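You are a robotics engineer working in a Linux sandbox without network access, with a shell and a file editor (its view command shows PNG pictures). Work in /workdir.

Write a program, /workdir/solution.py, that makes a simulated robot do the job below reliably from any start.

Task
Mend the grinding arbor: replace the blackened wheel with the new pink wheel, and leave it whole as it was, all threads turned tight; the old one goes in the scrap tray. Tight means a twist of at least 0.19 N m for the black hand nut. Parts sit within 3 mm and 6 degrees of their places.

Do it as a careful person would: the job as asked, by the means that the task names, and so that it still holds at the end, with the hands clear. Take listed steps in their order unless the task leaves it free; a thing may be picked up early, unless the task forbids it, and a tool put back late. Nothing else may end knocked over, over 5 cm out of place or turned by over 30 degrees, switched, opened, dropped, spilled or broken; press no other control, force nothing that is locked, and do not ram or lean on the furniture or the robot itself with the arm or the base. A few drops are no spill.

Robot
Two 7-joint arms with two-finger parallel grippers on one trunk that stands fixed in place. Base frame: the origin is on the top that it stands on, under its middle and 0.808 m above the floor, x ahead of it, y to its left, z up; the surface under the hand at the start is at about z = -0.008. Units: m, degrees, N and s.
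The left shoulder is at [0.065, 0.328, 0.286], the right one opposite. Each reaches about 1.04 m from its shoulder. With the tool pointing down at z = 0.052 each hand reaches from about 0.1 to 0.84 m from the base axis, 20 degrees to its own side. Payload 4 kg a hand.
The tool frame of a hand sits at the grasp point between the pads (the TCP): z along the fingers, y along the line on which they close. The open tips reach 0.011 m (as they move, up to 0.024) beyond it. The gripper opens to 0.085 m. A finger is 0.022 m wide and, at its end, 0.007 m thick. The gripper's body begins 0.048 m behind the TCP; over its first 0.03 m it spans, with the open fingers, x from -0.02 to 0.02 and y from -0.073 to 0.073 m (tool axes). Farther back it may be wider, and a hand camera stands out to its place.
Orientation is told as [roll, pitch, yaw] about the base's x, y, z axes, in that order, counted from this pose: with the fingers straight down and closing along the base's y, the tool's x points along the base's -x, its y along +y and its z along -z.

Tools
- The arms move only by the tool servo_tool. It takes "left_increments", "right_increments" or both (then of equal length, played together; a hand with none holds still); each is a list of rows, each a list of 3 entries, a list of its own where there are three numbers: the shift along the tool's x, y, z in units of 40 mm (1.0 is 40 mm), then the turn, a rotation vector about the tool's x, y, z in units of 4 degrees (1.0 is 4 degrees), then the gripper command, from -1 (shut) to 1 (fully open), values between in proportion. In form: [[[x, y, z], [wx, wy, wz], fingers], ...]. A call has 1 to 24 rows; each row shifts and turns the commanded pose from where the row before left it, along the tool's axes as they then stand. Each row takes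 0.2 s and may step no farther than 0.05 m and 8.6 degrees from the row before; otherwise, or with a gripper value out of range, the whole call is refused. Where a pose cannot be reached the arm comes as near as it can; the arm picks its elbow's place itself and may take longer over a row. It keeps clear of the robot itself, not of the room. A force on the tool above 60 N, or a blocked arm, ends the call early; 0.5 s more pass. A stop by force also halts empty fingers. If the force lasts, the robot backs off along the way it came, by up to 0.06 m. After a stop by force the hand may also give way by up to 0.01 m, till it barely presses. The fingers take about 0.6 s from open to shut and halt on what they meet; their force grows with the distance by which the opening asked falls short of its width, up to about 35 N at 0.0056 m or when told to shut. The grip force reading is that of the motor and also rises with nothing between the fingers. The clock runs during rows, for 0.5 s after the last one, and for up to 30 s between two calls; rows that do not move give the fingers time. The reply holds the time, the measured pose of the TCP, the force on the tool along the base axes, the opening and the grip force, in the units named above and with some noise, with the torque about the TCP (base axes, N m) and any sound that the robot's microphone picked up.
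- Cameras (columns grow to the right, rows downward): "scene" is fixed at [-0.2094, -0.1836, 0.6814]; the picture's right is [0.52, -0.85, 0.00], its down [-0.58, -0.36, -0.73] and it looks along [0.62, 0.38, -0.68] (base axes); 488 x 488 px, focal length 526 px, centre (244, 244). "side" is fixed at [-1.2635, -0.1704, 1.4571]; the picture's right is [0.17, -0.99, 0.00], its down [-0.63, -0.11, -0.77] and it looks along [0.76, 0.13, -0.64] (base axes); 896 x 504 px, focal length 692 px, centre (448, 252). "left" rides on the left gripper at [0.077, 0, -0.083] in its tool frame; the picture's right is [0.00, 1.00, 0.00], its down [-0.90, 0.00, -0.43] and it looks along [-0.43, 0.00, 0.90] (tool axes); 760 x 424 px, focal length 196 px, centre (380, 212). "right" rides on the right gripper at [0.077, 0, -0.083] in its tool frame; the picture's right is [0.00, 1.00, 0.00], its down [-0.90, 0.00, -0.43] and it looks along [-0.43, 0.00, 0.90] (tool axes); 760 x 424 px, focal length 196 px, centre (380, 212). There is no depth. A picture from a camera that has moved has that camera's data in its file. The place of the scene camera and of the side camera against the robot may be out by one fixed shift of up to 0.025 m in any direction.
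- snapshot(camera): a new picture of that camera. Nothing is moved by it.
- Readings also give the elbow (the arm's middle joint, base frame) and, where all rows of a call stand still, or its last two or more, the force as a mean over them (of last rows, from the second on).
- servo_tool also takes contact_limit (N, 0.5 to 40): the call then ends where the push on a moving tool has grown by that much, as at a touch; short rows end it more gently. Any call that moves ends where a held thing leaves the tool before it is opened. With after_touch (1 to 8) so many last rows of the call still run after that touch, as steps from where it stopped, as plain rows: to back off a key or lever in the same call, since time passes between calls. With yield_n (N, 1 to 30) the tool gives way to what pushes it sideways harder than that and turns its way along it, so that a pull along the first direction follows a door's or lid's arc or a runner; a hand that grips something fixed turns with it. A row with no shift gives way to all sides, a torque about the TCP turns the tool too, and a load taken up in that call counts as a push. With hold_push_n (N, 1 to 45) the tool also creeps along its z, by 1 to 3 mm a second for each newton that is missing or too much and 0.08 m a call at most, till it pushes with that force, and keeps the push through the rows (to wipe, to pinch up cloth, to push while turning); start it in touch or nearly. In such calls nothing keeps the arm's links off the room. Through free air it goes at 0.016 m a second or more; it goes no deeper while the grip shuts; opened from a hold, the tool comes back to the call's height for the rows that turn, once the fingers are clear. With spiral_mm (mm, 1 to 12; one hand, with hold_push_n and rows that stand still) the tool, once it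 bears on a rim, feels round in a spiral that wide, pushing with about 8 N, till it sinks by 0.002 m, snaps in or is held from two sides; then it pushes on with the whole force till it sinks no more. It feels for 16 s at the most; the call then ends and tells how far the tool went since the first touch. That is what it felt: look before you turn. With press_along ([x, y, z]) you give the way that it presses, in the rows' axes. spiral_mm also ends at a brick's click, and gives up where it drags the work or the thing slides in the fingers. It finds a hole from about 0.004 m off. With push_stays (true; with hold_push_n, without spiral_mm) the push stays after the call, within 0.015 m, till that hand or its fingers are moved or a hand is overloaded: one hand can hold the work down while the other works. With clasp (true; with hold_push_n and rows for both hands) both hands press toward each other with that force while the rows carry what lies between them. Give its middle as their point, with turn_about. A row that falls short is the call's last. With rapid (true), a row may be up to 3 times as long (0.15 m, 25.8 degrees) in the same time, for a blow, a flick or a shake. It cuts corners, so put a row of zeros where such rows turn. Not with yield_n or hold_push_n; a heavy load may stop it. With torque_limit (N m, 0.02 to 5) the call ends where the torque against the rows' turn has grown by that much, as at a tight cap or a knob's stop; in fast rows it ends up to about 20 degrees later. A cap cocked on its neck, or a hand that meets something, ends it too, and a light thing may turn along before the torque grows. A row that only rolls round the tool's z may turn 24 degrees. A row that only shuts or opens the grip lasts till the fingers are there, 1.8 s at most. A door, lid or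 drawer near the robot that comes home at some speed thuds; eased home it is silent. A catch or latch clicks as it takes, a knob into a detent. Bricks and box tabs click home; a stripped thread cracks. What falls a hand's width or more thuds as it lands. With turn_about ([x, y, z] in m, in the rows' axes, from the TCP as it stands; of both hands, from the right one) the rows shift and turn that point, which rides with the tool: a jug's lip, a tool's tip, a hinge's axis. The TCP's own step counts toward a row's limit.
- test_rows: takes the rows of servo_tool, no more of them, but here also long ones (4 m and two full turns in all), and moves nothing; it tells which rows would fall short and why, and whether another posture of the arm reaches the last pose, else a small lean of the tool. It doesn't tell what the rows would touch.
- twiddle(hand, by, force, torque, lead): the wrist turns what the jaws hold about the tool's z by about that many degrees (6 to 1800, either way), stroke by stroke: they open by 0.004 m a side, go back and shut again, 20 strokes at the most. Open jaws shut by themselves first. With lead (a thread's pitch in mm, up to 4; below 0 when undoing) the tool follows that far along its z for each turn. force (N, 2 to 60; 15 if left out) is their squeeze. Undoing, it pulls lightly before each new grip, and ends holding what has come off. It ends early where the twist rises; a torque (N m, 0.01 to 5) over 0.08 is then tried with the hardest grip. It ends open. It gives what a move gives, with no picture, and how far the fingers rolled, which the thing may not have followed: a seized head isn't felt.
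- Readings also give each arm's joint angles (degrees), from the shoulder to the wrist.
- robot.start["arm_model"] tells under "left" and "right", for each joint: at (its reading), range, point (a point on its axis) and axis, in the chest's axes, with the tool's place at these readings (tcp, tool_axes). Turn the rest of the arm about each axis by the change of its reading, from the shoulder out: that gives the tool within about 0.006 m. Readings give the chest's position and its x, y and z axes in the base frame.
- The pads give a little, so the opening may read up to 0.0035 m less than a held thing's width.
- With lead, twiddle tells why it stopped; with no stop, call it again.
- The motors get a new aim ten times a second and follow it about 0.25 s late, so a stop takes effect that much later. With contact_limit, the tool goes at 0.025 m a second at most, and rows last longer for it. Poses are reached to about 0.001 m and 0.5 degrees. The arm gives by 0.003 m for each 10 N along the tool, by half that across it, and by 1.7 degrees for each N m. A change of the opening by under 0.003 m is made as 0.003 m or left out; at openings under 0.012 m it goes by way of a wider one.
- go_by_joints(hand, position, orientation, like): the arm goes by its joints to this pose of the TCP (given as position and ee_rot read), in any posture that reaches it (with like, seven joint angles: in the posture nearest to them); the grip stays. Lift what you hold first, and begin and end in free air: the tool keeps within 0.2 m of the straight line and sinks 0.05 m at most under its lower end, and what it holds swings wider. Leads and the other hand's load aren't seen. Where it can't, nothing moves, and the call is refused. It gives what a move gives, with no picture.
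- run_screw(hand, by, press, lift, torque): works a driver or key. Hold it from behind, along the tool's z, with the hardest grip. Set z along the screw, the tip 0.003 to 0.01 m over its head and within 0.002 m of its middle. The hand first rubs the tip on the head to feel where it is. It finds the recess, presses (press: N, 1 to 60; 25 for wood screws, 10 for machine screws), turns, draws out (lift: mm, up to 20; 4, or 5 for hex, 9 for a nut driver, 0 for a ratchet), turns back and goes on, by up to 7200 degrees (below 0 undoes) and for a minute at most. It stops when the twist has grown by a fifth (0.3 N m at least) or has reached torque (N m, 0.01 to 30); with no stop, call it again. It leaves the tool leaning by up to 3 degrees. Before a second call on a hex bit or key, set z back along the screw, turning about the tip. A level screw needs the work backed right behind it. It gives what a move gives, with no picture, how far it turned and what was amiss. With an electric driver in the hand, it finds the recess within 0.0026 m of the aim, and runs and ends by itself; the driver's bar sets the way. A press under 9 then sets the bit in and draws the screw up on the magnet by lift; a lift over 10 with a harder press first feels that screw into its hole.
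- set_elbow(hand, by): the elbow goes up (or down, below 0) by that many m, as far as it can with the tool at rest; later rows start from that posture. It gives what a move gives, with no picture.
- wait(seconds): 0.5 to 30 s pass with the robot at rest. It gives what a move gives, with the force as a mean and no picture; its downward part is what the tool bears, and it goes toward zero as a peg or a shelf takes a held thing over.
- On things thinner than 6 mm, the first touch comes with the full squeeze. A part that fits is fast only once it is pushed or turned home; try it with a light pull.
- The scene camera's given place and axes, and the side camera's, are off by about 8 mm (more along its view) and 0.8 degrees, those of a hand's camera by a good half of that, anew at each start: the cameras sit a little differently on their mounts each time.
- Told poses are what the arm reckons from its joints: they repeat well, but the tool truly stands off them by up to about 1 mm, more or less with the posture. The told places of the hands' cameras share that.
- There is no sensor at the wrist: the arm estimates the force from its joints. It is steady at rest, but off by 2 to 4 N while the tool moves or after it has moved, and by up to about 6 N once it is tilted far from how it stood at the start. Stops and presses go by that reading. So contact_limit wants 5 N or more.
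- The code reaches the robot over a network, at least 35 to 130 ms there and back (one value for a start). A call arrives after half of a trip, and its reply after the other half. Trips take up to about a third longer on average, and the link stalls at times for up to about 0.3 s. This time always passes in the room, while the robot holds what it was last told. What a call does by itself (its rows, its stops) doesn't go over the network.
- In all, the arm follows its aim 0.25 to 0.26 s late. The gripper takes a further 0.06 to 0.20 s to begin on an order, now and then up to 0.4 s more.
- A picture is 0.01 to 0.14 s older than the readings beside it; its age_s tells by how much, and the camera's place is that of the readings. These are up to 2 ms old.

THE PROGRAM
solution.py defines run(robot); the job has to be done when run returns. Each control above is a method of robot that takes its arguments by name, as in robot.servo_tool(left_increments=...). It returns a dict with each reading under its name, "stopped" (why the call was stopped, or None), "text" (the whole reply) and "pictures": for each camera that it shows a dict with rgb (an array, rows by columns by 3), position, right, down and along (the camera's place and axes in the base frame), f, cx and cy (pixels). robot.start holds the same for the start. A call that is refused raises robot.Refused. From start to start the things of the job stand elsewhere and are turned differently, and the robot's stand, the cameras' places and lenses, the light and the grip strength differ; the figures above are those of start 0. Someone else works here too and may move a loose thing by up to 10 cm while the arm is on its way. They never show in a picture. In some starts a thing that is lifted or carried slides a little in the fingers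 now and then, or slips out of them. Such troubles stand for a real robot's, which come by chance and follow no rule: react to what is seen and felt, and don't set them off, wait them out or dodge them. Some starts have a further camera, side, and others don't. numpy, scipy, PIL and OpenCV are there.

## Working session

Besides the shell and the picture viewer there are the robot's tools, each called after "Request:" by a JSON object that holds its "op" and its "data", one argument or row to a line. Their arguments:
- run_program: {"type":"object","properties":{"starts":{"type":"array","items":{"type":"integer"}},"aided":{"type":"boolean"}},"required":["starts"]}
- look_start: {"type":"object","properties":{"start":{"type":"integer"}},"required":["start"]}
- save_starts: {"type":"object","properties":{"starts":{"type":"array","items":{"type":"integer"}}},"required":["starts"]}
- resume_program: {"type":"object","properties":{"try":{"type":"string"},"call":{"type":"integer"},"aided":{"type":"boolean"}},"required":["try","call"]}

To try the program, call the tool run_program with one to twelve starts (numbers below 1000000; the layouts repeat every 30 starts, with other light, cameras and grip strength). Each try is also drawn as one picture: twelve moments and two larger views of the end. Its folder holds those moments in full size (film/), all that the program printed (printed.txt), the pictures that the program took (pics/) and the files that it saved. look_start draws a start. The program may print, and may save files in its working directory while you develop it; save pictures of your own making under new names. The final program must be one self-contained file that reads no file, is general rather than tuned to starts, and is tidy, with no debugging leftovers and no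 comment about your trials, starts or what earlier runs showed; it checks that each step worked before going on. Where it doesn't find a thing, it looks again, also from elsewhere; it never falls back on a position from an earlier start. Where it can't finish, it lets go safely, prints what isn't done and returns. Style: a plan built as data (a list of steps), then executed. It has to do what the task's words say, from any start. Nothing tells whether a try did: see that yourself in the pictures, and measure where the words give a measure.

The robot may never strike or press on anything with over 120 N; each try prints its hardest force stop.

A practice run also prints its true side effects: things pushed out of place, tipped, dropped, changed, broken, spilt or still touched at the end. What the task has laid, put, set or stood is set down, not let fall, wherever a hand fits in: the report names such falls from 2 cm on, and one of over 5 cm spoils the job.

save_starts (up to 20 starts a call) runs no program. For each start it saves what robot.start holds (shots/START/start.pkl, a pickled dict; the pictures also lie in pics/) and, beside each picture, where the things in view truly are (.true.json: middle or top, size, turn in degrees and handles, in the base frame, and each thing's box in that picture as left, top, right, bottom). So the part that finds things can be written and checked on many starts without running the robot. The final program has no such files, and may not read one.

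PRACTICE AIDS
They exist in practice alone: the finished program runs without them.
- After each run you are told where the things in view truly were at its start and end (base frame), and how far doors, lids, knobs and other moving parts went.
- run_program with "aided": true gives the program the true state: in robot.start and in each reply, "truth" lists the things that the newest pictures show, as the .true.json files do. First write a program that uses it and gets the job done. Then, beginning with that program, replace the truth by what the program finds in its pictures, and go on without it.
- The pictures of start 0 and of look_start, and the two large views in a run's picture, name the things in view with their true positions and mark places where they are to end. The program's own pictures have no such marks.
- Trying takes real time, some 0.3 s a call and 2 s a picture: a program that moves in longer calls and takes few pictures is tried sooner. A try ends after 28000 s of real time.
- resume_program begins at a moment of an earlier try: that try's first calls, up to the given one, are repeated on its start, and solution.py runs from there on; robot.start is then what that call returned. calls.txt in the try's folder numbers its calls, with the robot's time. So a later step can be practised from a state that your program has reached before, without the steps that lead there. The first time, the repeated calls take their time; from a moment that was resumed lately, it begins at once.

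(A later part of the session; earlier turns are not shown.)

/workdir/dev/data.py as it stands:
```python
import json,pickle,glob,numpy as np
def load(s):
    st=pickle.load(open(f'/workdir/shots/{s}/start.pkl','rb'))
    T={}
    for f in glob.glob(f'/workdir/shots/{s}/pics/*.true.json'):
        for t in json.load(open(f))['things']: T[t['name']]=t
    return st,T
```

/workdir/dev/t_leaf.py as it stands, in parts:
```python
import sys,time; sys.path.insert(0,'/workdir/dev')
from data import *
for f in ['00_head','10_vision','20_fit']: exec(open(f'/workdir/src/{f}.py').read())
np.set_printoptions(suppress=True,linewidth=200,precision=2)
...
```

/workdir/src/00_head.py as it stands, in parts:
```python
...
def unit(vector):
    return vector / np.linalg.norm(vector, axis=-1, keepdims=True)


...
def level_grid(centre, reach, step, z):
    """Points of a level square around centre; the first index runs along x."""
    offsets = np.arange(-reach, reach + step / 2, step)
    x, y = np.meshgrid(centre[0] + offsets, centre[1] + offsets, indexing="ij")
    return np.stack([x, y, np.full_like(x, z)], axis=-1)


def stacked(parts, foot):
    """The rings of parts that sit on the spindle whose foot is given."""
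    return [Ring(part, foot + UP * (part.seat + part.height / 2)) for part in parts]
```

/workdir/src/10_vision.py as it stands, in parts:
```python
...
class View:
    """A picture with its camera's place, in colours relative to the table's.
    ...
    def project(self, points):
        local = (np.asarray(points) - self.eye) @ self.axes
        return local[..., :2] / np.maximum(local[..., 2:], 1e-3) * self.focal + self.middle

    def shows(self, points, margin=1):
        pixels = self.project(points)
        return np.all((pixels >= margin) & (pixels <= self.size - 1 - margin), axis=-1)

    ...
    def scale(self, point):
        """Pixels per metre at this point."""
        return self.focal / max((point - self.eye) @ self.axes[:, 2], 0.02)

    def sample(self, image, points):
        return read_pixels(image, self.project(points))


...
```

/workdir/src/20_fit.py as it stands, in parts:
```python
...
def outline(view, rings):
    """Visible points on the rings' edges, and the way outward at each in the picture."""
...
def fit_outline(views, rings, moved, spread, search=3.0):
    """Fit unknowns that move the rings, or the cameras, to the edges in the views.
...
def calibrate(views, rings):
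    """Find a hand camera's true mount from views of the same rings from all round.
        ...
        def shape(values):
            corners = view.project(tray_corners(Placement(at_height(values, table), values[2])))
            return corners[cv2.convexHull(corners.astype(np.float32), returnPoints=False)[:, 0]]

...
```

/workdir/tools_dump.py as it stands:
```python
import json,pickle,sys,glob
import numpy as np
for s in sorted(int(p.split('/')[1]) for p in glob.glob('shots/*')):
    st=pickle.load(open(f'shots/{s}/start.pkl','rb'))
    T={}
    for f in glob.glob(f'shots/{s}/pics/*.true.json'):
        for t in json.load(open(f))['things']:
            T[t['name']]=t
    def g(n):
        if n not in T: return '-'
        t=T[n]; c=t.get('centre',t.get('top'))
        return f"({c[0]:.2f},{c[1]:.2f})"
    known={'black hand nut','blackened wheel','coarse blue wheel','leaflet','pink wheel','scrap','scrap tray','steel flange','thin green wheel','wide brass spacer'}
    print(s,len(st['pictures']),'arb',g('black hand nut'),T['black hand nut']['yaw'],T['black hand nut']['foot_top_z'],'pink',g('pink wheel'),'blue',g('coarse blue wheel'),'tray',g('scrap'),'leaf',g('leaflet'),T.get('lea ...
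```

```bash
cd /workdir && python tools_dump.py | head -30; cat solution.py; nproc; free -g
```

```text
0 4 arb (0.35,0.15) -133.0 [0.093, 0.109] pink (0.48,0.35) blue (0.58,0.31) tray (0.22,-0.07) leaf (0.50,-0.11) -132.0 set() [-0.21 -0.18  0.68] 196
1 4 arb (0.54,-0.06) 171.0 [0.095, 0.111] pink (0.66,-0.08) blue - tray (0.26,0.03) leaf (0.49,-0.28) 165.0 set() [1.07 0.23 1.08] 196
2 4 arb (0.58,-0.01) 179.0 [0.097, 0.113] pink (0.83,0.14) blue - tray (0.37,-0.07) leaf (0.66,-0.32) 176.0 set() [1.32 0.15 0.61] 196
3 4 arb (0.49,-0.02) 177.0 [0.093, 0.109] pink (0.84,0.06) blue - tray (0.20,0.02) leaf (0.47,-0.29) -180.0 set() [0.96 0.44 0.79] 196
4 4 arb (0.25,0.09) -75.0 [0.092, 0.108] pink (0.20,0.18) blue (0.23,0.37) tray (0.24,-0.22) leaf (0.54,0.15) -68.0 set() [-0.28  0.38  0.64] 196
5 4 arb (0.51,-0.07) 169.0 [0.099, 0.115] pink (0.63,-0.10) blue - tray (0.33,0.00) leaf (0.44,-0.34) 156.0 set() [1.42 0.08 0.81] 196
6 4 arb (0.28,0.12) -124.0 [0.098, 0.114] pink (0.33,0.28) blue (0.48,0.31) tray (0.19,-0.09) leaf (0.61,0.09) -128.0 set() [-0.77  0.06  0.76] 196
7 4 arb (0.40,0.38) -129.0 [0.094, 0.11] pink (0.53,0.39) blue (0.62,0.55) tray (0.21,0.17) leaf (0.67,0.18) -116.0 set() [0.11 0.9  0.63] 196
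8 4 arb (0.54,0.01) 178.0 [0.094, 0.11] pink (0.94,0.10) blue - tray (0.26,0.01) leaf (0.60,-0.29) -173.0 set() [1.03 0.53 0.78] 196
9 4 arb (0.57,-0.03) 178.0 [0.098, 0.114] pink (0.79,0.09) blue - tray (0.36,0.07) leaf (0.51,-0.23) 169.0 set() [1.1  0.28 0.74] 196
10 4 arb (0.54,-0.04) 173.0 [0.093, 0.109] pink (0.66,0.12) blue - tray (0.30,0.01) leaf (0.47,-0.22) 172.0 set() [0.86 0.33 0.83] 196
11 4 arb (0.51,-0.02) 2.0 [0.096, 0.112] pink (0.35,-0.01) blue (0.24,0.03) tray (0.72,-0.02) leaf (0.60,0.19) 0.0 set() [ 0.03 -0.27  0.67] 196
12 4 arb (0.56,0.01) -177.0 [0.098, 0.114] pink (0.75,-0.03) blue - tray (0.36,-0.05) leaf (0.56,-0.33) -167.0 set() [1.02 0.42 0.6 ] 196
13 4 arb (0.46,0.03) 10.0 [0.092, 0.108] pink (0.28,0.06) blue (0.18,0.04) tray (0.72,-0.03) leaf (0.46,0.29) 26.0 set() [1.29 0.01 1.06] 196
14 4 arb (0.57,-0.08) 170.0 [0.099, 0.115] pink (0.67,0.03) blue - tray (0.34,-0.01) leaf (0.48,-0.26) 162.0 set() [1.39 0.26 0.84] 196
15 4 arb (0.57,-0.03) 177.0 [0.099, 0.115] pink (0.80,0.12) blue - tray (0.27,0.07) leaf - None set() [1.11 0.15 0.9 ] 196
16 4 arb (0.38,-0.06) -13.0 [0.1, 0.116] pink (0.25,-0.02) blue (0.13,0.06) tray (0.60,-0.10) leaf (0.49,0.18) -1.0 set() [ 0.04 -0.44  0.72] 196
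17 4 arb (0.43,0.04) 10.0 [0.094, 0.11] pink (0.27,0.06) blue - tray (0.64,0.08) leaf (0.45,0.26) 6.0 set() [ 0.94 -0.22  0.71] 196
18 4 arb (0.28,0.07) -95.0 [0.096, 0.112] pink (0.32,0.21) blue (0.36,0.33) tray (0.13,-0.18) leaf (0.50,-0.03) -81.0 set() [-0.22  0.32  0.8 ] 196
19 4 arb (0.24,0.10) -80.0 [0.093, 0.109] pink (0.17,0.32) blue (0.25,0.37) tray (0.31,-0.18) leaf (0.50,0.26) -76.0 set() [-0.26  0.57  1.14] 196
20 4 arb (0.28,0.07) -86.0 [0.092, 0.108] pink (0.10,0.23) blue (0.33,0.35) tray (0.17,-0.18) leaf (0.54,0.23) -93.0 set() [-0.27 -0.38  0.84] 196
21 4 arb (0.42,0.06) 12.0 [0.091, 0.107] pink (0.22,-0.04) blue (0.15,0.07) tray (0.63,-0.01) leaf (0.44,0.33) 12.0 set() [ 1.02 -0.2   0.72] 196
22 4 arb (0.25,0.07) -83.0 [0.093, 0.109] pink (0.18,0.18) blue (0.27,0.35) tray (0.23,-0.15) leaf (0.54,0.21) -88.0 set() [-0.09  0.44  0.87] 196
23 4 arb (0.51,-0.01) 179.0 [0.1, 0.116] pink (0.62,0.04) blue - tray (0.25,0.03) leaf (0.53,-0.27) 166.0 set() [0.97 0.11 0.83] 196
24 4 arb (0.54,-0.06) 170.0 [0.098, 0.114] pink (0.68,-0.01) blue (0.80,-0.17) tray (0.28,-0.04) leaf (0.58,-0.28) 170.0 set() [1.09 0.25 0.68] 196
25 4 arb (0.54,-0.04) 170.0 [0.093, 0.109] pink (0.64,0.11) blue - tray (0.37,0.03) leaf (0.45,-0.24) 164.0 set() [1.04 0.26 0.74] 196
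26 4 arb (0.24,0.21) -93.0 [0.095, 0.111] pink (0.27,0.32) blue (0.32,0.48) tray (0.18,-0.06) leaf (0.51,0.18) -85.0 set() [-0.2  -0.28  0.74] 196
27 4 arb (0.41,0.01) 1.0 [0.096, 0.112] pink (0.18,-0.18) blue - tray (0.60,0.03) leaf (0.50,0.33) 4.0 set() [-0.29 -0.35  0.63] 196
28 4 arb (0.27,0.14) -78.0 [0.094, 0.11] pink (0.20,0.23) blue (0.27,0.41) tray (0.31,-0.16) leaf (0.52,0.10) -90.0 set() [-0.6  -1.35  1.42] 196
29 4 arb (0.55,0.08) 7.0 [0.099, 0.115] pink (0.57,-0.07) blue (0.27,0.10) tray (0.80,0.01) leaf (0.51,0.31) 14.0 set() [ 1.26 -0.21  0.66] 196
import numpy as np, pickle, time
from scipy.spatial.transform import Rotation as Rot
np.set_printoptions(suppress=True,linewidth=200)
R0=np.diag([-1.,1,-1])
def wrap(a): return (a+180)%360-180
def frame(heading,lean=0):
    return Rot.from_euler('ZY',[heading,-lean],degrees=True).as_matrix()@np.diag([1.,-1,-1])
def angles(R):
    h=np.degrees(np.arctan2(R[0,1],-R[1,1])); return h,np.degrees(np.arctan2(R[2,0],-R[2,2]))
def tip(w): return 0.0105+np.sqrt(0.05715**2-(w/2-0.0049)**2)-0.043
class Arm:
    def __init__(s,robot,side):
        s.r=robot; s.side=side; s.last=robot.start; s.grip=1.0; s.sign=1 if side=='right' else -1
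        s.S=np.array([0.06,-0.33*s.sign,0.286]); s.verbose=False
    def get(s,k): return np.array(s.last[f'{s.side}_{k}'])
    @property
    def p(s): return s.get('position')
    @property
    def R(s): return Rot.from_euler('xyz',s.get('ee_rot'),degrees=True).as_matrix()@R0
    def az(s,p,R):
        w=p-0.31*R[:,2]-s.S; return np.degrees(np.arctan2(w[1],w[0]))
    def rows(s,p,h,l,step=0.04,turn=7.5):
        p0,Rc=s.p,s.R; h0,l0=angles(Rc)
        if h is None: h=h0
        j=s.sign*s.get('joint angles')[6]; a0=s.az(p0,Rc); a1=s.az(p,frame(h,l))
        t0=j+wrap(h0-a0-j); dh=wrap(a1-a0)+wrap(h-a1)-t0
        n=max(1,int(np.ceil(max(np.linalg.norm(p-p0)/step,np.hypot(dh,l-l0)/turn))))
        out=[]
        for i in range(1,n+1):
            Rn=frame(h0+dh*i/n,l0+(l-l0)*i/n)
            out.append([list(Rc.T@(p-p0)/n/0.04),list(Rot.from_matrix(Rc.T@Rn).as_rotvec(degrees=True)/4),s.grip]); Rc=Rn
        return out
    def servo(s,rows,**k):
        t=time.time()
        s.last=s.r.servo_tool(**{f'{s.side}_increments':rows},**k)
        if s.verbose or s.last['stopped'] or 'out of reach' in s.last['text']: s.show(f'servo {len(rows)} {time.time()-t:.1f}s')
        return s.last
    def show(s,tag):
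        print(tag,'t',s.last['clock'],'p',s.p,'r',s.get('ee_rot'),'F',s.get('wrist_force'),'Tz',s.get('wrist_torque')[2],'w',s.get('gripper_width'),'q',s.get('joint angles').round().astype(int))
        extra=[l[:150] for l in s.last['text'].split('\n') if not l.startswith(('left_','right_','chest','clock','stops so')) and 'joints allow' not in l and 'changed by as much' not in l]
        if extra: print('    ',extra)
    def move(s,p,h=None,l=0,step=0.04,**k):
        rows=s.rows(np.array(p,float),h,l,step)
        for i in range(0,len(rows),24):
            s.servo(rows[i:i+24],**k)
            if s.last['stopped']: return
            if 'out of reach' in s.last['text']: raise RuntimeError('short')
    def jaw(s,w):
        s.grip=float(np.clip(w/0.085*2-1,-1,1)); s.servo([[[0,0,0],[0,0,0],s.grip]])
    def wait(s):
        s.last=s.r.wait(seconds=0.5)
    def home(s,p,h):
        p=np.array(p); a=s.az(p,frame(h))
        s.last=s.r.go_by_joints(hand=s.side,position=list(p),orientation=[0,0,float(wrap(h-180))],like=[float(s.sign*a),5,0,90,0,85,float(s.sign*wrap(h-a))]); s.show('home')
    def snap(s,name,cam=None):
        s.wait()
        r=s.r.snapshot(camera=cam or s.side)
        pic=dict(r['pictures'][cam or s.side])
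        pickle.dump(dict(pic=pic,p=s.p,R=s.R,w=s.get('gripper_width'),truth=r.get('truth')),open(name+'.pkl','wb'))
        return r
def truth(robot):
    return {t['name']:t for t in robot.start['truth']}
def tr(r,n): print('   TRUTH',n,[(t['centre'],t['tilt'],t['yaw']) for t in r['truth'] if n in t['name']])
def run(robot):
    T=truth(robot); c=np.array(T['black hand nut']['centre']); z0=T['blackened wheel']['foot_top_z'][0]-0.042
    a=Arm(robot,'left')
    P=lambda xy,z: np.array([xy[0],xy[1],z0+z])
    b=Arm(robot,'right'); b.home([0.33,-0.33,0.42],90); b.snap('park')
    a.home([0.36,0.25,0.40],-90); a.snap('survey')
    H=a.az(P(c,0.2),frame(0))
    for i,(z,t) in enumerate([(0.25,-120),(0.15,-120),(0.15,-40),(0.15,40),(0.15,120),(0.25,120)]):
        a.move(P(c,z),H+t); a.snap(f'cal{i}')
    a.jaw(0.05); a.move(P(c,0.15),H+60);a.last=robot.set_elbow(hand='left',by=0.3)
    a.move(P(c,0.1035+tip(0.036)),H+60,step=0.01)
    def tz():
        a.wait(); return float(a.get('wrist_torque')[2])
    def ramp(tag,steps):
        v=[tz()]; a.jaw(0); v.append(tz()); g=a.get('grasp_force')
        for s in steps:
            a.servo([[[0,0,0],[0,0,s/4],-1]]); v.append(tz())
        a.jaw(0.046); v.append(tz())
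        print(tag,g,v,[t['yaw'] for t in a.snap('s')['truth'] if 'nut' in t['name']])
    ramp('undo',[-0.4]*8+[-20])
    ramp('do',[10,10,10,2,2,2])
    ramp('do',[2,2])
    ramp('do',[20,20,20])
    ramp('do',[4])
    ramp('do',[4])
    ramp('undo',[-0.4]*8+[-20,-20])
    a.last=robot.twiddle(hand='left',by=90,force=30,torque=0.3,lead=1.75); a.show('twiddle'); tr(a.snap('s'),'nut')
    ramp('undo',[-0.4]*8)
    ramp('undo',[-20,-20,-20])
    ramp('loose do',[4]);ramp('loose do',[4]);ramp('loose do',[4])
2
               total        used        free      shared  buff/cache   available
Mem:               3           0           3           0           0           3
Swap:              0           0           0
```

View /workdir/start0/pics/000_scene.png

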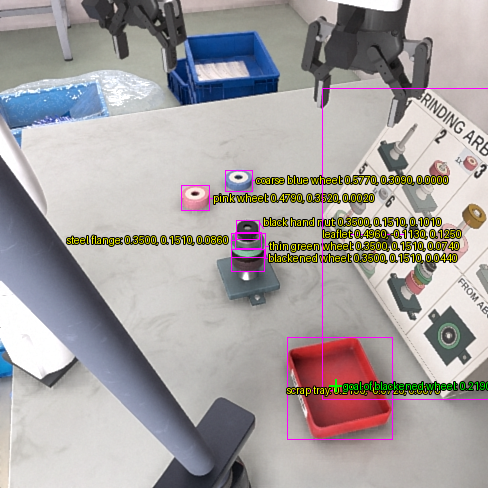

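View /workdir/start0/pics/000_side.png

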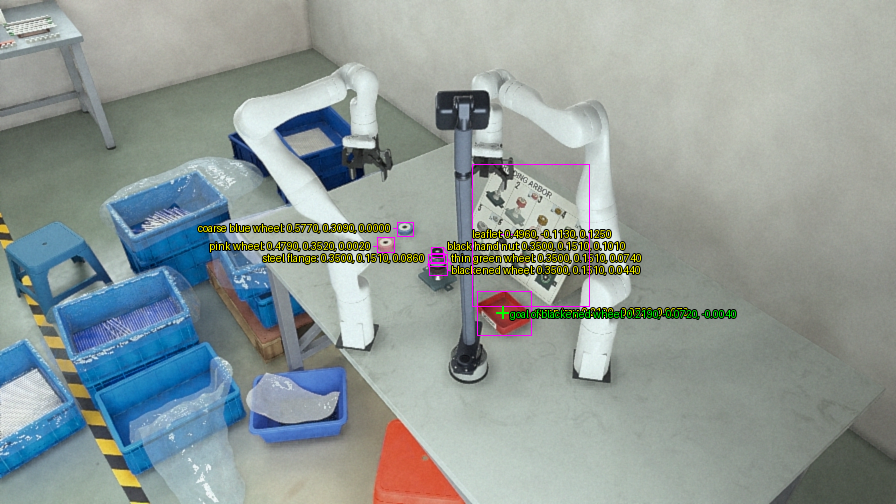

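```bash
cd /workdir && cat > dev/t_mosaic.py <<'E'
import sys; sys.path.insert(0,'/workdir/dev')
from data import *
for f in ['00_head','10_vision','20_fit']: exec(open(f'/workdir/src/{f}.py').read())
tiles=[]
for s in [0,6,7,4,18,26,1,2,10,14,11,13,16,27,29]:
    st,T=load(s)
    g=level_grid((0.35,0),0.85,0.005,0)
    acc=np.zeros(g.shape); 
    for k in ['scene','side']:
        if k not in st['pictures']: continue
        v=View(st['pictures'][k]); m=v.shows(g); acc[m]=v.sample(v.rgb,g)[m]*170
    im=np.ascontiguousarray(np.clip(acc,0,255).astype(np.uint8)[::-1,::-1])
    P=lambda x,y:(int((0.85-y)/0.005),int((1.2-x)/0.005))
    for p in [(0.06,0.33),(0.06,-0.33),(0,0)]: cv2.circle(im,P(*p),10,(255,0,0),1)
    for p in [(0.36,0.36),(0.36,-0.36)]: cv2.circle(im,P(*p),16,(255,0,255),1)
    cv2.circle(im,P(*T['black hand nut']['centre'][:2]),40,(0,160,0),1)
    cv2.putText(im,str(s),(5,20),0,0.7,(255,255,0),2)
    tiles.append(im)
cv2.imwrite('pics/mosaic2.png',np.vstack([np.hstack(tiles[i:i+5]) for i in (0,5,10)])[...,::-1])
E
python dev/t_mosaic.py
python - <<'E'
import sys; sys.path.insert(0,'/workdir/dev')
from data import *
for s in range(0,30):
    st,T=load(s)
    z=T['blackened wheel']['foot_top_z'][0]
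    print(s,[round(T[n]['foot_top_z'][0]-z,3) if n in T else None for n in ['wide brass spacer','thin green wheel','steel flange','black hand nut']],np.round(st['left_position'],2),np.round(st['right_position'],2),np.round(st['left_ee_rot']),np.round(st['right_ee_rot']))
E
```

```text
0 [None, 0.034, 0.046, 0.059] [0.4  0.37 0.32] [0.38 0.01 0.35] [ 0. -0.  0.] [0. 0. 0.]
1 [None, 0.034, 0.046, 0.059] [0.43 0.17 0.35] [ 0.5  -0.29  0.32] [ 0.  0. -0.] [ 0.  0. -0.]
2 [0.02, 0.034, 0.046, 0.059] [0.42 0.19 0.35] [ 0.43 -0.16  0.36] [0. 0. 0.] [ 0.  0. -0.]
3 [0.02, 0.034, 0.046, 0.058] [0.41 0.21 0.37] [ 0.42 -0.19  0.36] [-0. -0. -0.] [0. 0. 0.]
4 [0.02, 0.034, 0.046, 0.059] [0.37 0.27 0.35] [ 0.36 -0.1   0.35] [ 0. -0.  0.] [0. 0. 0.]
5 [0.02, 0.034, 0.046, 0.058] [0.36 0.1  0.37] [ 0.39 -0.24  0.37] [ 0.  0. -0.] [-0. -0.  0.]
6 [0.02, 0.034, 0.046, 0.059] [0.42 0.47 0.4 ] [ 0.38 -0.02  0.31] [0. 0. 0.] [ 0. -0.  0.]
7 [0.02, 0.034, 0.046, 0.058] [0.47 0.52 0.3 ] [0.37 0.04 0.27] [0. 0. 0.] [-0.  0.  0.]
8 [None, 0.034, 0.046, 0.058] [0.34 0.17 0.38] [ 0.43 -0.16  0.33] [0. 0. 0.] [0. 0. 0.]
9 [None, 0.034, 0.046, 0.058] [0.47 0.27 0.33] [ 0.44 -0.14  0.32] [-0. -0.  0.] [0. 0. 0.]
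10 [None, 0.034, 0.046, 0.059] [0.43 0.16 0.36] [ 0.41 -0.21  0.36] [ 0. -0.  0.] [ 0.  0. -0.]
11 [None, 0.034, 0.046, 0.058] [0.42 0.2  0.37] [ 0.48 -0.25  0.33] [ 0. -0.  0.] [0. 0. 0.]
12 [0.02, 0.034, 0.046, 0.059] [0.41 0.21 0.36] [ 0.35 -0.14  0.39] [ 0. -0.  0.] [-0.  0.  0.]
13 [0.02, 0.034, 0.046, 0.058] [0.43 0.17 0.32] [ 0.35 -0.13  0.39] [0. 0. 0.] [0. 0. 0.]
14 [0.02, 0.034, 0.046, 0.059] [0.42 0.18 0.33] [ 0.46 -0.28  0.36] [0. 0. 0.] [ 0. -0. -0.]
15 [None, 0.034, 0.046, 0.059] [0.41 0.2  0.31] [ 0.36 -0.09  0.39] [0. 0. 0.] [-0.  0.  0.]
16 [None, 0.034, 0.046, 0.059] [0.36 0.12 0.38] [ 0.37 -0.27  0.38] [0. 0. 0.] [0. 0. 0.]
17 [None, 0.034, 0.046, 0.058] [0.49 0.34 0.3 ] [ 0.36 -0.12  0.38] [0. 0. 0.] [-0.  0. -0.]
18 [None, 0.034, 0.046, 0.059] [0.4  0.23 0.33] [ 0.37 -0.06  0.36] [ 0. -0. -0.] [0. 0. 0.]
19 [0.02, 0.034, 0.046, 0.058] [0.42 0.35 0.34] [ 0.38 -0.01  0.31] [-0. -0.  0.] [0. 0. 0.]
20 [None, 0.034, 0.046, 0.059] [0.39 0.25 0.37] [ 0.37 -0.03  0.29] [ 0.  0. -0.] [0. 0. 0.]
21 [None, 0.034, 0.046, 0.058] [0.32 0.19 0.38] [ 0.44 -0.13  0.29] [0. 0. 0.] [ 0. -0.  0.]
22 [None, 0.034, 0.046, 0.059] [0.45 0.31 0.37] [ 0.36 -0.11  0.36] [-0. -0.  0.] [0. 0. 0.]
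23 [None, 0.034, 0.046, 0.059] [0.43 0.16 0.3 ] [ 0.44 -0.13  0.31] [-0.  0.  0.] [0. 0. 0.]
24 [None, 0.034, 0.046, 0.059] [0.44 0.13 0.34] [ 0.5  -0.22  0.29] [ 0. -0.  0.] [ 0. -0. -0.]
25 [None, 0.034, 0.046, 0.059] [0.43 0.15 0.35] [ 0.44 -0.15  0.31] [-0. -0.  0.] [0. 0. 0.]
26 [None, 0.034, 0.046, 0.059] [0.34 0.52 0.39] [0.37 0.06 0.29] [-0.  0. -0.] [0. 0. 0.]
27 [0.02, 0.034, 0.046, 0.059] [0.42 0.18 0.35] [ 0.43 -0.18  0.36] [-0.  0.  0.] [0. 0. 0.]
28 [None, 0.034, 0.046, 0.058] [0.35 0.3  0.36] [ 0.46 -0.06  0.38] [0. 0. 0.] [0. 0. 0.]
29 [0.02, 0.034, 0.046, 0.059] [0.42 0.19 0.33] [ 0.43 -0.16  0.33] [-0. -0.  0.] [0. 0. 0.]
```

View /workdir/pics/mosaic2.png

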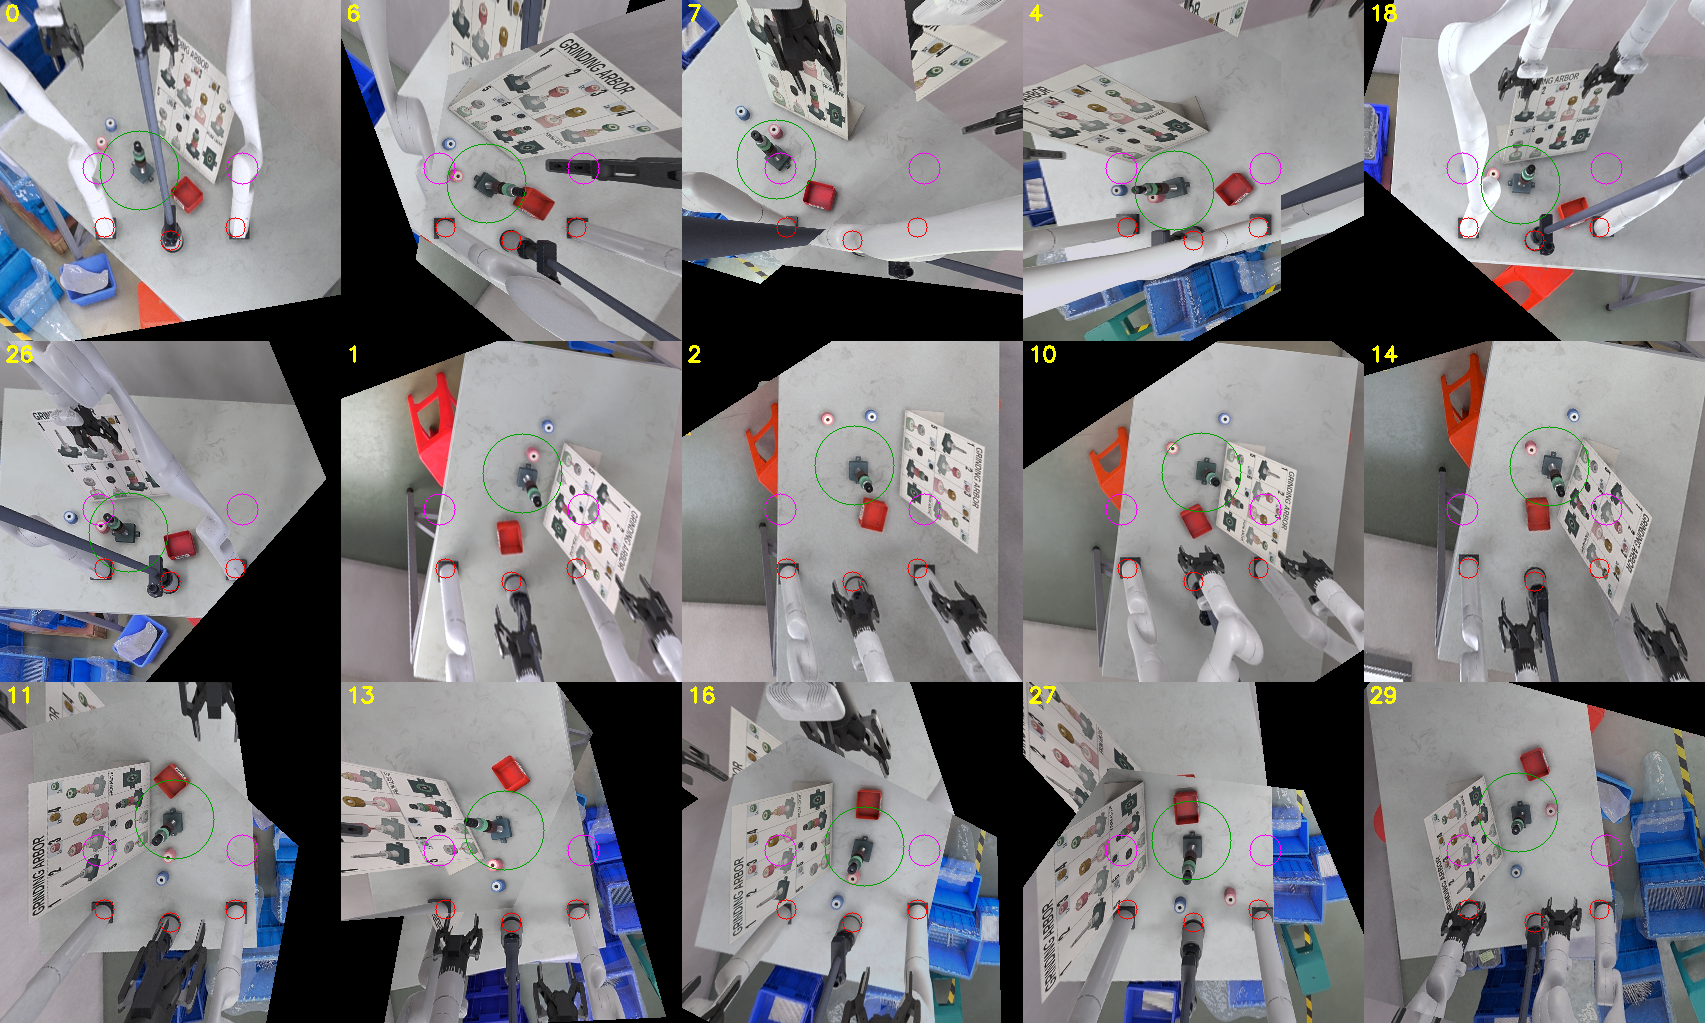

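```bash
cd /workdir && cat > dev/t_hand.py <<'E'
import sys,time,pickle,glob; sys.path.insert(0,'/workdir/dev')
for f in ['00_head','10_vision','20_fit']: exec(open(f'/workdir/src/{f}.py').read())
np.set_printoptions(suppress=True,linewidth=200,precision=1)
L=lambda r,n: pickle.load(open(f'/workdir/runs/{r}/{n}.pkl','rb'))
D=[L('006_start0',f'cal{i}') for i in range(6)]
c=np.array([t['centre'] for t in D[1]['truth'] if 'green' in t['name']][0])-[0,0,0.082]
m,sh,q=calibrate([View(d['pic']) for d in D],stacked([GREEN,FLANGE,NUT],c)); foot=c+sh
rows=[]
for n,part in [('nut',NUT),('flange',FLANGE),('green',GREEN),('spacer',SPACER),('blackened',WORN),('pink',PINK)]:
    tiles=[]
    for r,k in [('006_start0','pre'),('006_start0','grip'),('006_start0','hold'),('006_start0','down'),('008_start0','over')]:
        try: d=L(r,f'{k}_{n}')
        except FileNotFoundError: tiles.append(np.zeros((260,340,3),np.uint8)); continue
        v=View(d['pic'],m)
        t=[t['centre'] for t in d['truth'] if n in t['name']][0]
        ring=Ring(part,np.array(t)+sh)
        R=d['R']
        def moved(u):
            turn=Rotation.from_rotvec(R[:,1]*u[3]).as_matrix()
            return turn, ring.centre-turn@ring.centre+R@u[:3]
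        u,q=fit_outline([v],[ring],moved,np.array([0.003,0.001,0.003,0.1]),4.0)
        print(n,k,'truth',R.T@(ring.centre-d['p'])*1000,'fit',(R.T@(ring.centre-d['p'])+u[:3])*1000,round(np.degrees(u[3]),1),round(q,2),'spindle',R.T@(stacked([part],foot)[0].centre-d['p'])*1000 if k in('pre','grip') else '')
        im=cv2.resize(d['pic']['rgb'][195:325,295:465],None,fx=2,fy=2,interpolation=cv2.INTER_CUBIC)
        turn,s=moved(u)
        for p in v.project(outline(v,[Ring(part,turn@ring.centre+s,turn@UP)])[0][::2]):
            cv2.circle(im,tuple(np.round((p-(295,195)+0.5)*2-0.5).astype(int)),0,(255,0,0),-1)
        tiles.append(im)
    rows.append(np.hstack(tiles))
cv2.imwrite('pics/inhand.png',np.vstack(rows)[...,::-1])
E
python dev/t_hand.py
```

```text
nut hold truth [ 0.3  0.7 16.5] fit [-6.2  0.8 21.9] 7.6 0.91 spindle 
nut down truth [ 0.6 -0.5 17.8] fit [ 0.   0.3 17.5] -2.2 0.73 spindle 
nut over truth [-1.   0.4 17.2] fit [-6.9  0.8 22.1] 8.3 0.8 spindle 
flange pre truth [-0.1 -0.2 19.7] fit [-5.2  0.2 24.9] -0.8 0.54 spindle [-0.1 -0.2 19.7]
flange grip truth [-0.3 -0.2 19.7] fit [-5.1  0.4 24.8] -1.2 0.55 spindle [-0.3 -0.2 19.7]
flange hold truth [-0.7  0.5 19.1] fit [-1.9  0.5 19.6] 4.8 0.63 spindle 
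flange down truth [-0.7 -0.1 19.9] fit [-4.7  0.6 23.5] 0.5 0.77 spindle 
flange over truth [-1.1 -0.3 17.9] fit [-2.9  0.6 19.9] 2.0 0.72 spindle 
green pre truth [-0.6  0.8 17.1] fit [-1.4  1.1 16.2] 0.5 0.86 spindle [-0.6  0.8 17.1]
green grip truth [-0.6  0.3 17.4] fit [-1.1  0.3 16.3] 0.7 0.83 spindle [-0.6  0.3 17.4]
green hold truth [-0.3  0.4 17.1] fit [-1.8  0.4 16.7] 0.2 0.87 spindle 
green down truth [-1.7 -0.6 17.5] fit [-1.9  0.2 16.7] -0.1 0.91 spindle 
green over truth [-0.7 -0.4 15.4] fit [-0.4  0.2 14.9] -0.2 0.82 spindle 
spacer pre truth [-1.3  0.  19. ] fit [-2.5  0.1 18.8] 6.1 0.84 spindle [-1.3  0.  19. ]
spacer grip truth [-1.2 -0.  20. ] fit [-3.5  0.5 20.8] 5.0 0.81 spindle [-1.2 -0.  20. ]
spacer hold truth [-1.2  0.  19.6] fit [-3.7  0.6 21.5] 1.1 0.98 spindle 
spacer down truth [-1.1 -0.2 19.8] fit [-3.6  0.7 20.8] 2.9 0.97 spindle 
spacer over truth [ 0.   0.2 17.8] fit [-1.8  0.4 19.6] 1.3 0.94 spindle 
blackened pre truth [-1.4  0.2 13.8] fit [-3.   0.6 13.9] 0.3 0.7 spindle [-1.4  0.2 13.8]
blackened grip truth [-1.3 -0.1 13.8] fit [-3.2  0.4 14.2] 0.2 0.69 spindle [-1.3 -0.1 13.8]
blackened hold truth [-2.  -0.3 13.2] fit [-3.1  0.1 14.1] 0.1 0.73 spindle 
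blackened down truth [-2.   0.4 13.7] fit [-2.7  0.2 12.8] -0.0 0.95 spindle 
pink over truth [-0.5 -0.2 12. ] fit [-0.7  0.2 11.1] 0.4 0.92 spindle 
```

View /workdir/pics/inhand.png

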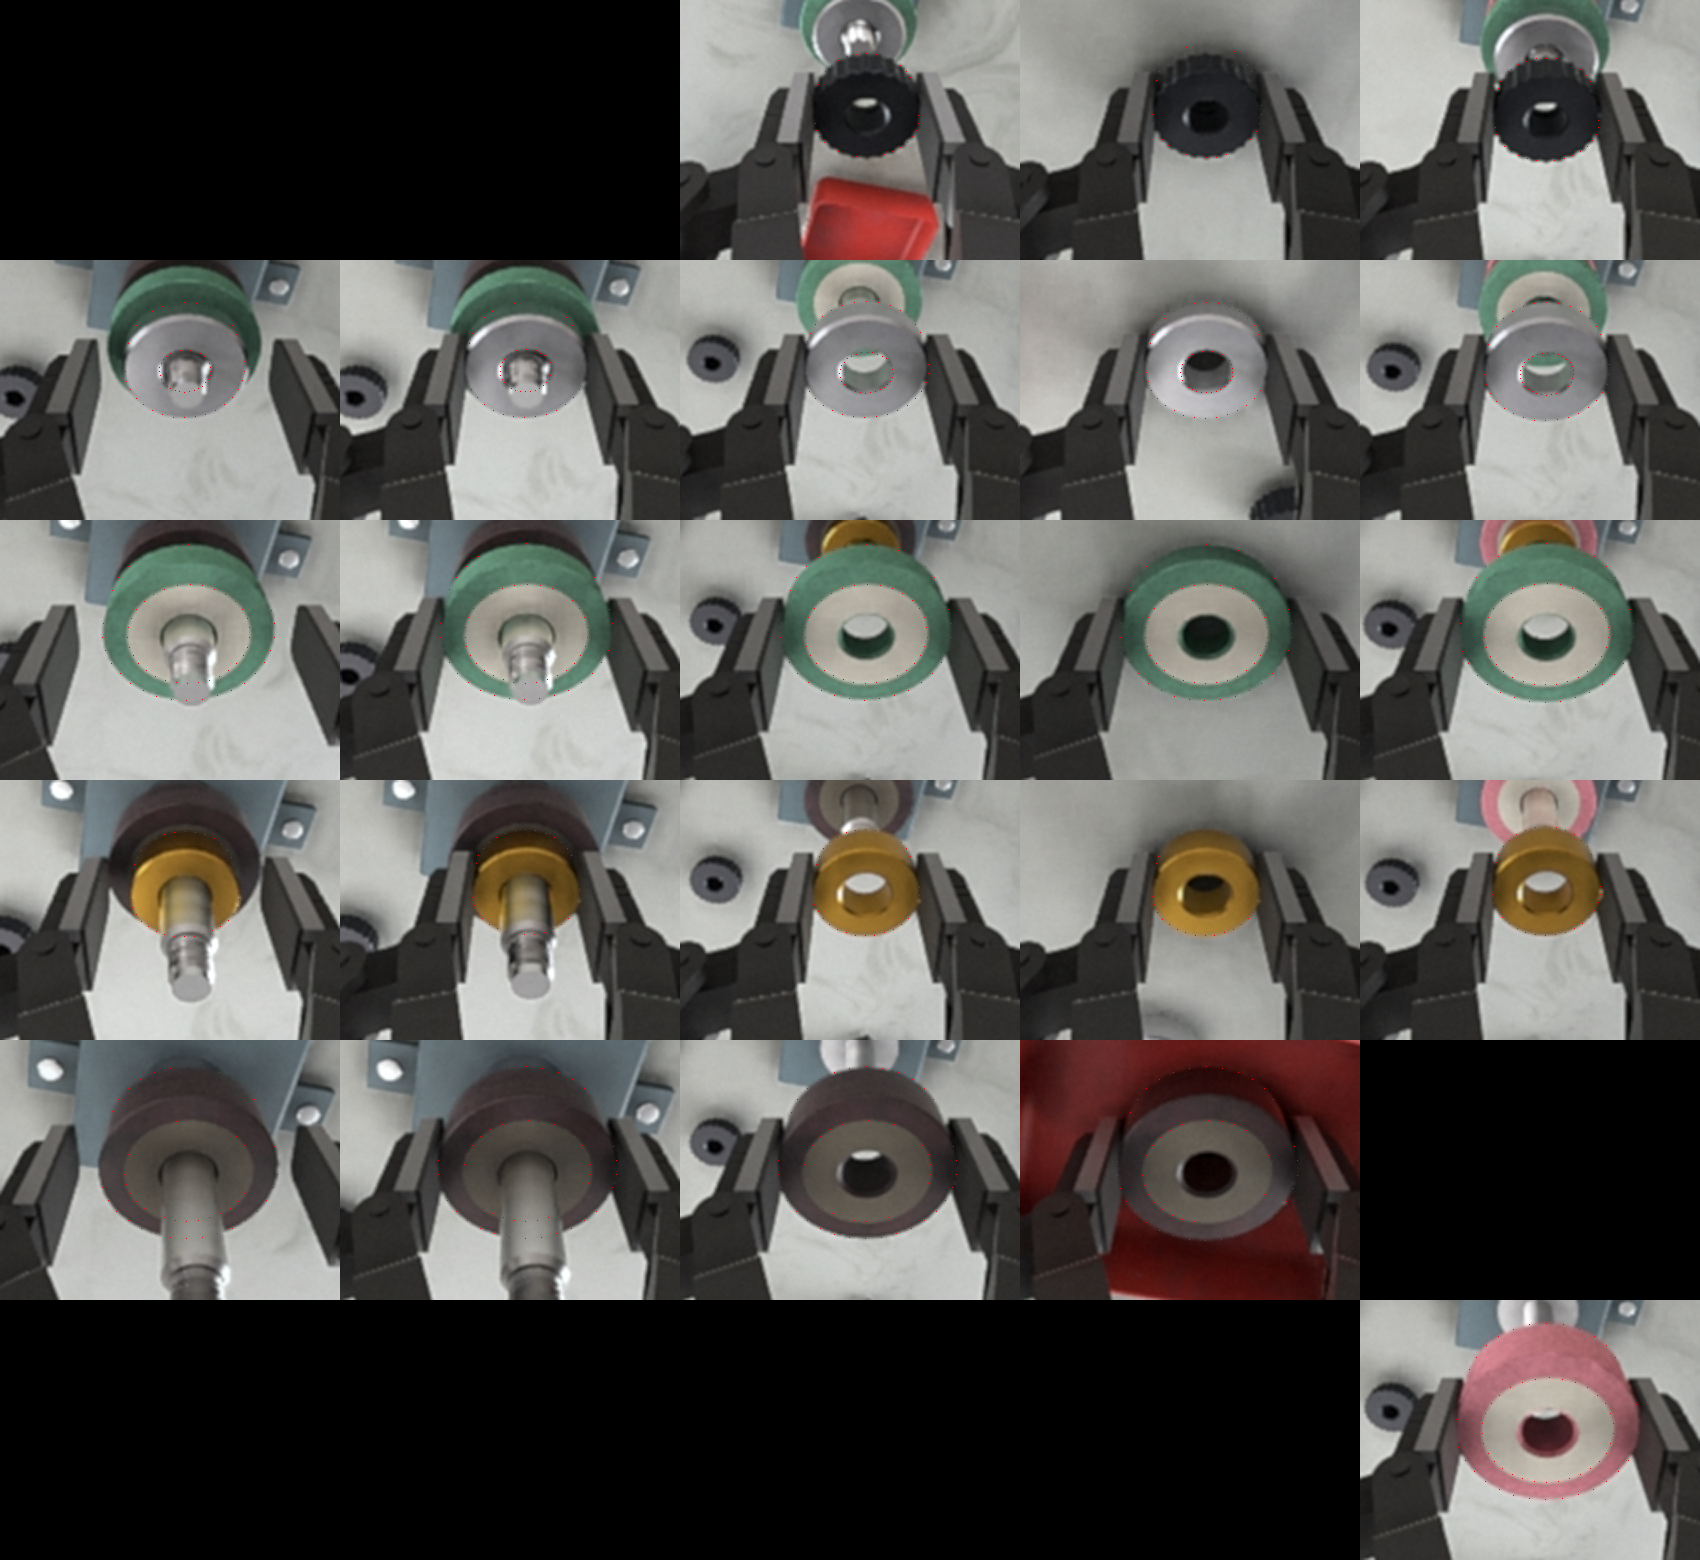

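```bash
cd /workdir && cat > dev/t_shape.py <<'E'
import sys; sys.path.insert(0,'/workdir/dev')
from data import *
for f in ['00_head','10_vision','20_fit']: exec(open(f'/workdir/src/{f}.py').read())
w=0.085;t=0.011
S=[(0,s*(w/2+a),t-b,r) for s in(-1,1) for a,b,r in[(.005,.011,.012),(.010,.033,.015),(.012,.055,.02)]]+[(0,.045,-.075,.03),(0,-.045,-.075,.03),(0,0,-.1,.042),(0,0,-.15,.048),(0,0,-.2,.048),(0,0,-.25,.048),(0,0,-.31,.065),(.085,0,-.1,.035)]
c=[]
for s in range(40):
    st,T=load(s)
    for k in ['scene','side']:
        if k not in st['pictures']: continue
        v=View(st['pictures'][k])
        for h in['left','right']:
            p=np.array(st[h+'_position'])
            if v.shows(p+UP*0.18,10) and v.shows(p,10): c.append((v.scale(p+UP*0.1),s,k,h,unit(p+UP*0.1-v.eye)))
c.sort(key=lambda e:-e[0])
pick=[e for e in c if abs(e[4][1])>0.75][:2]+[e for e in c if e[4][0]<-0.8][:2]
tiles=[]
for sc,s,k,h,d in pick:
    st,T=load(s); v=View(st['pictures'][k]); p=np.array(st[h+'_position']); R=np.diag([-1,1,-1.])
    z=1400/sc; m=v.project(p+UP*0.12)
    M=np.array([[z,0,220-z*m[0]],[0,z,250-z*m[1]]])
    im=cv2.warpAffine(st['pictures'][k]['rgb'],M,(440,500),flags=cv2.INTER_CUBIC)
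    for x,y,zz,r in S:
        q=p+R@(x,y,zz); cv2.circle(im,tuple((M@np.append(v.project(q),1)).astype(int)),int(r*v.scale(q)*z),(255,0,0),1)
    tiles.append(im); print(s,k,h,d.round(2))
cv2.imwrite('pics/shape.png',np.hstack(tiles)[...,::-1])
E
python dev/t_shape.py; python - <<'E'
import pickle
st=pickle.load(open('/workdir/shots/0/start.pkl','rb'))
print(st.keys()); print(st['arm_model']['left'])
E
```

```text
19 side right [-0.09  0.9  -0.43]
4 side right [ 0.04  0.96 -0.29]
11 side right [-0.85  0.32 -0.42]
21 scene right [-0.87  0.1  -0.49]
dict_keys(['stopped', 'text', 'clock', 'left_position', 'left_ee_rot', 'left_wrist_force', 'left_wrist_torque', 'left_gripper_width', 'left_grasp_force', 'left_joint angles', 'left_elbow', 'right_position', 'right_ee_rot', 'right_wrist_force', 'right_wrist_torque', 'right_gripper_width', 'right_grasp_force', 'right_joint angles', 'right_elbow', 'chest position', 'chest axes', 'pictures', 'arm_model'])
{'at': [110.51, -38.35, 74.86, 100.11, 36.94, 91.05, 141.21], 'range': [[-175.0, 175.0], [-126.0, 126.0], [-175.0, 175.0], [2.0, 145.0], [-175.0, 175.0], [-117.0, 117.0], [-175.0, 175.0]], 'point': [[0.06, 0.33, -0.1283], [0.065, 0.3281, 0.0], [0.1167, 0.4481, 0.165], [0.1592, 0.5664, 0.3338], [0.3188, 0.4325, 0.3422], [0.4014, 0.3662, 0.3445], [0.4021, 0.366, 0.1771]], 'axis': [[0.0, 0.0, -1.0], [0.9366, -0.3505, 0.0], [0.2174, 0.5811, 0.7843], [0.5099, 0.6175, -0.5989], [0.7812, -0.6239, 0.0218], [0.624, 0.7814, 0.0024], [0.0043, -0.0004, -1.0]], 'slides': [False, False, False, False, False, False, False], 'tcp': [0.4027, 0.366, 0.035], 'tool_axes': [[-1.0, -0.0031, -0.0043], [-0.0031, 1.0, -0.0004], [0.0043, -0.0004, -1.0]]}
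```

View /workdir/pics/shape.png

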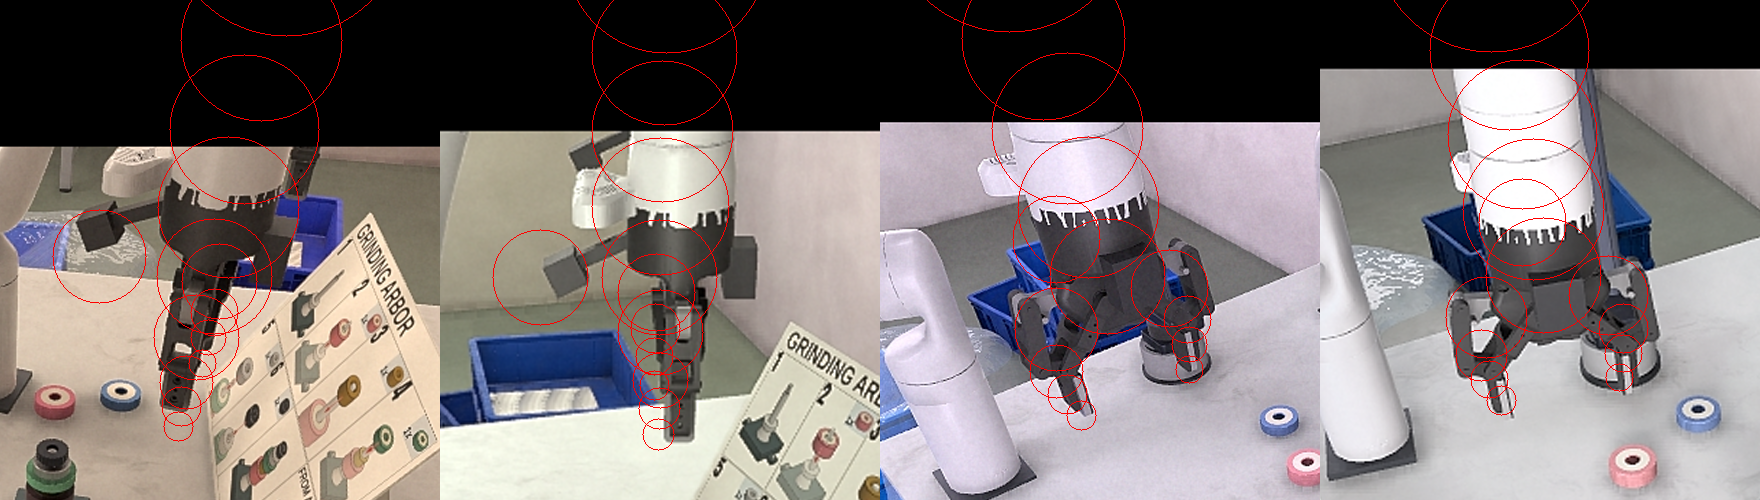

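```bash
cd /workdir && ls runs/010_start1 runs/010_start1/pics | head -50; head -c 600 runs/010_start1/calls.txt; du -sh runs/010_start1; df -h /workdir | tail -1; cat runs/010_start1/pics/$(ls runs/010_start1/pics | grep json | tail -1) | head -c 900
```

```text
runs/010_start1:
cal0.pkl
cal1.pkl
cal2.pkl
cal3.pkl
cal4.pkl
cal5.pkl
calls.txt
film
film.png
park.pkl
pics
printed.txt
s.pkl
solution.py
survey.pkl

runs/010_start1/pics:
000_left.json
000_left.png
000_right.json
000_right.png
000_scene.json
000_scene.png
000_side.json
000_side.png
004_right.json
004_right.png
008_left.json
008_left.png
011_left.json
011_left.png
015_left.json
015_left.png
019_left.json
019_left.png
022_left.json
022_left.png
026_left.json
026_left.png
029_left.json
029_left.png
064_left.json
064_left.png
086_left.json
086_left.png
099_left.json
099_left.png
114_left.json
114_left.png
1 4.2 s go_by_joints
2 5.3 s wait
3 5.4 s snapshot
4 10.1 s go_by_joints
5 11.2 s wait
6 11.3 s snapshot
7 14.7 s servo_tool
8 15.8 s wait
9 15.9 s snapshot
10 17.8 s servo_tool
11 18.9 s wait
12 19.0 s snapshot
13 21.9 s servo_tool
14 23.0 s wait
15 23.1 s snapshot
16 25.9 s servo_tool
17 27.1 s wait
18 27.2 s snapshot
19 30.0 s servo_tool
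20 31.1 s wait
21 31.2 s snapshot
22 33.1 s servo_tool
23 34.2 s wait
24 34.4 s snapshot
25 35.6 s servo_tool
26 38.1 s servo_tool
27 39.0 s set_elbow
28 41.0 s servo_tool
29 42.1 s wait
30 43.8 s servo_tool
31 44.9 s wait
32 45.7 s servo_tool
33 46.8 s wai24M	runs/010_start1
/dev/vda        252G  1.9G   80G   3% /
{"position": [0.6152, -0.0581, 0.2051], "right": [-0.0526, -0.9987, 0.0053], "down": [-0.8997, 0.0497, 0.4337], "along": [-0.4334, 0.018, -0.901], "f": 195.9, "cx": 380.0, "cy": 212.0, "age_s": 0.072}
```

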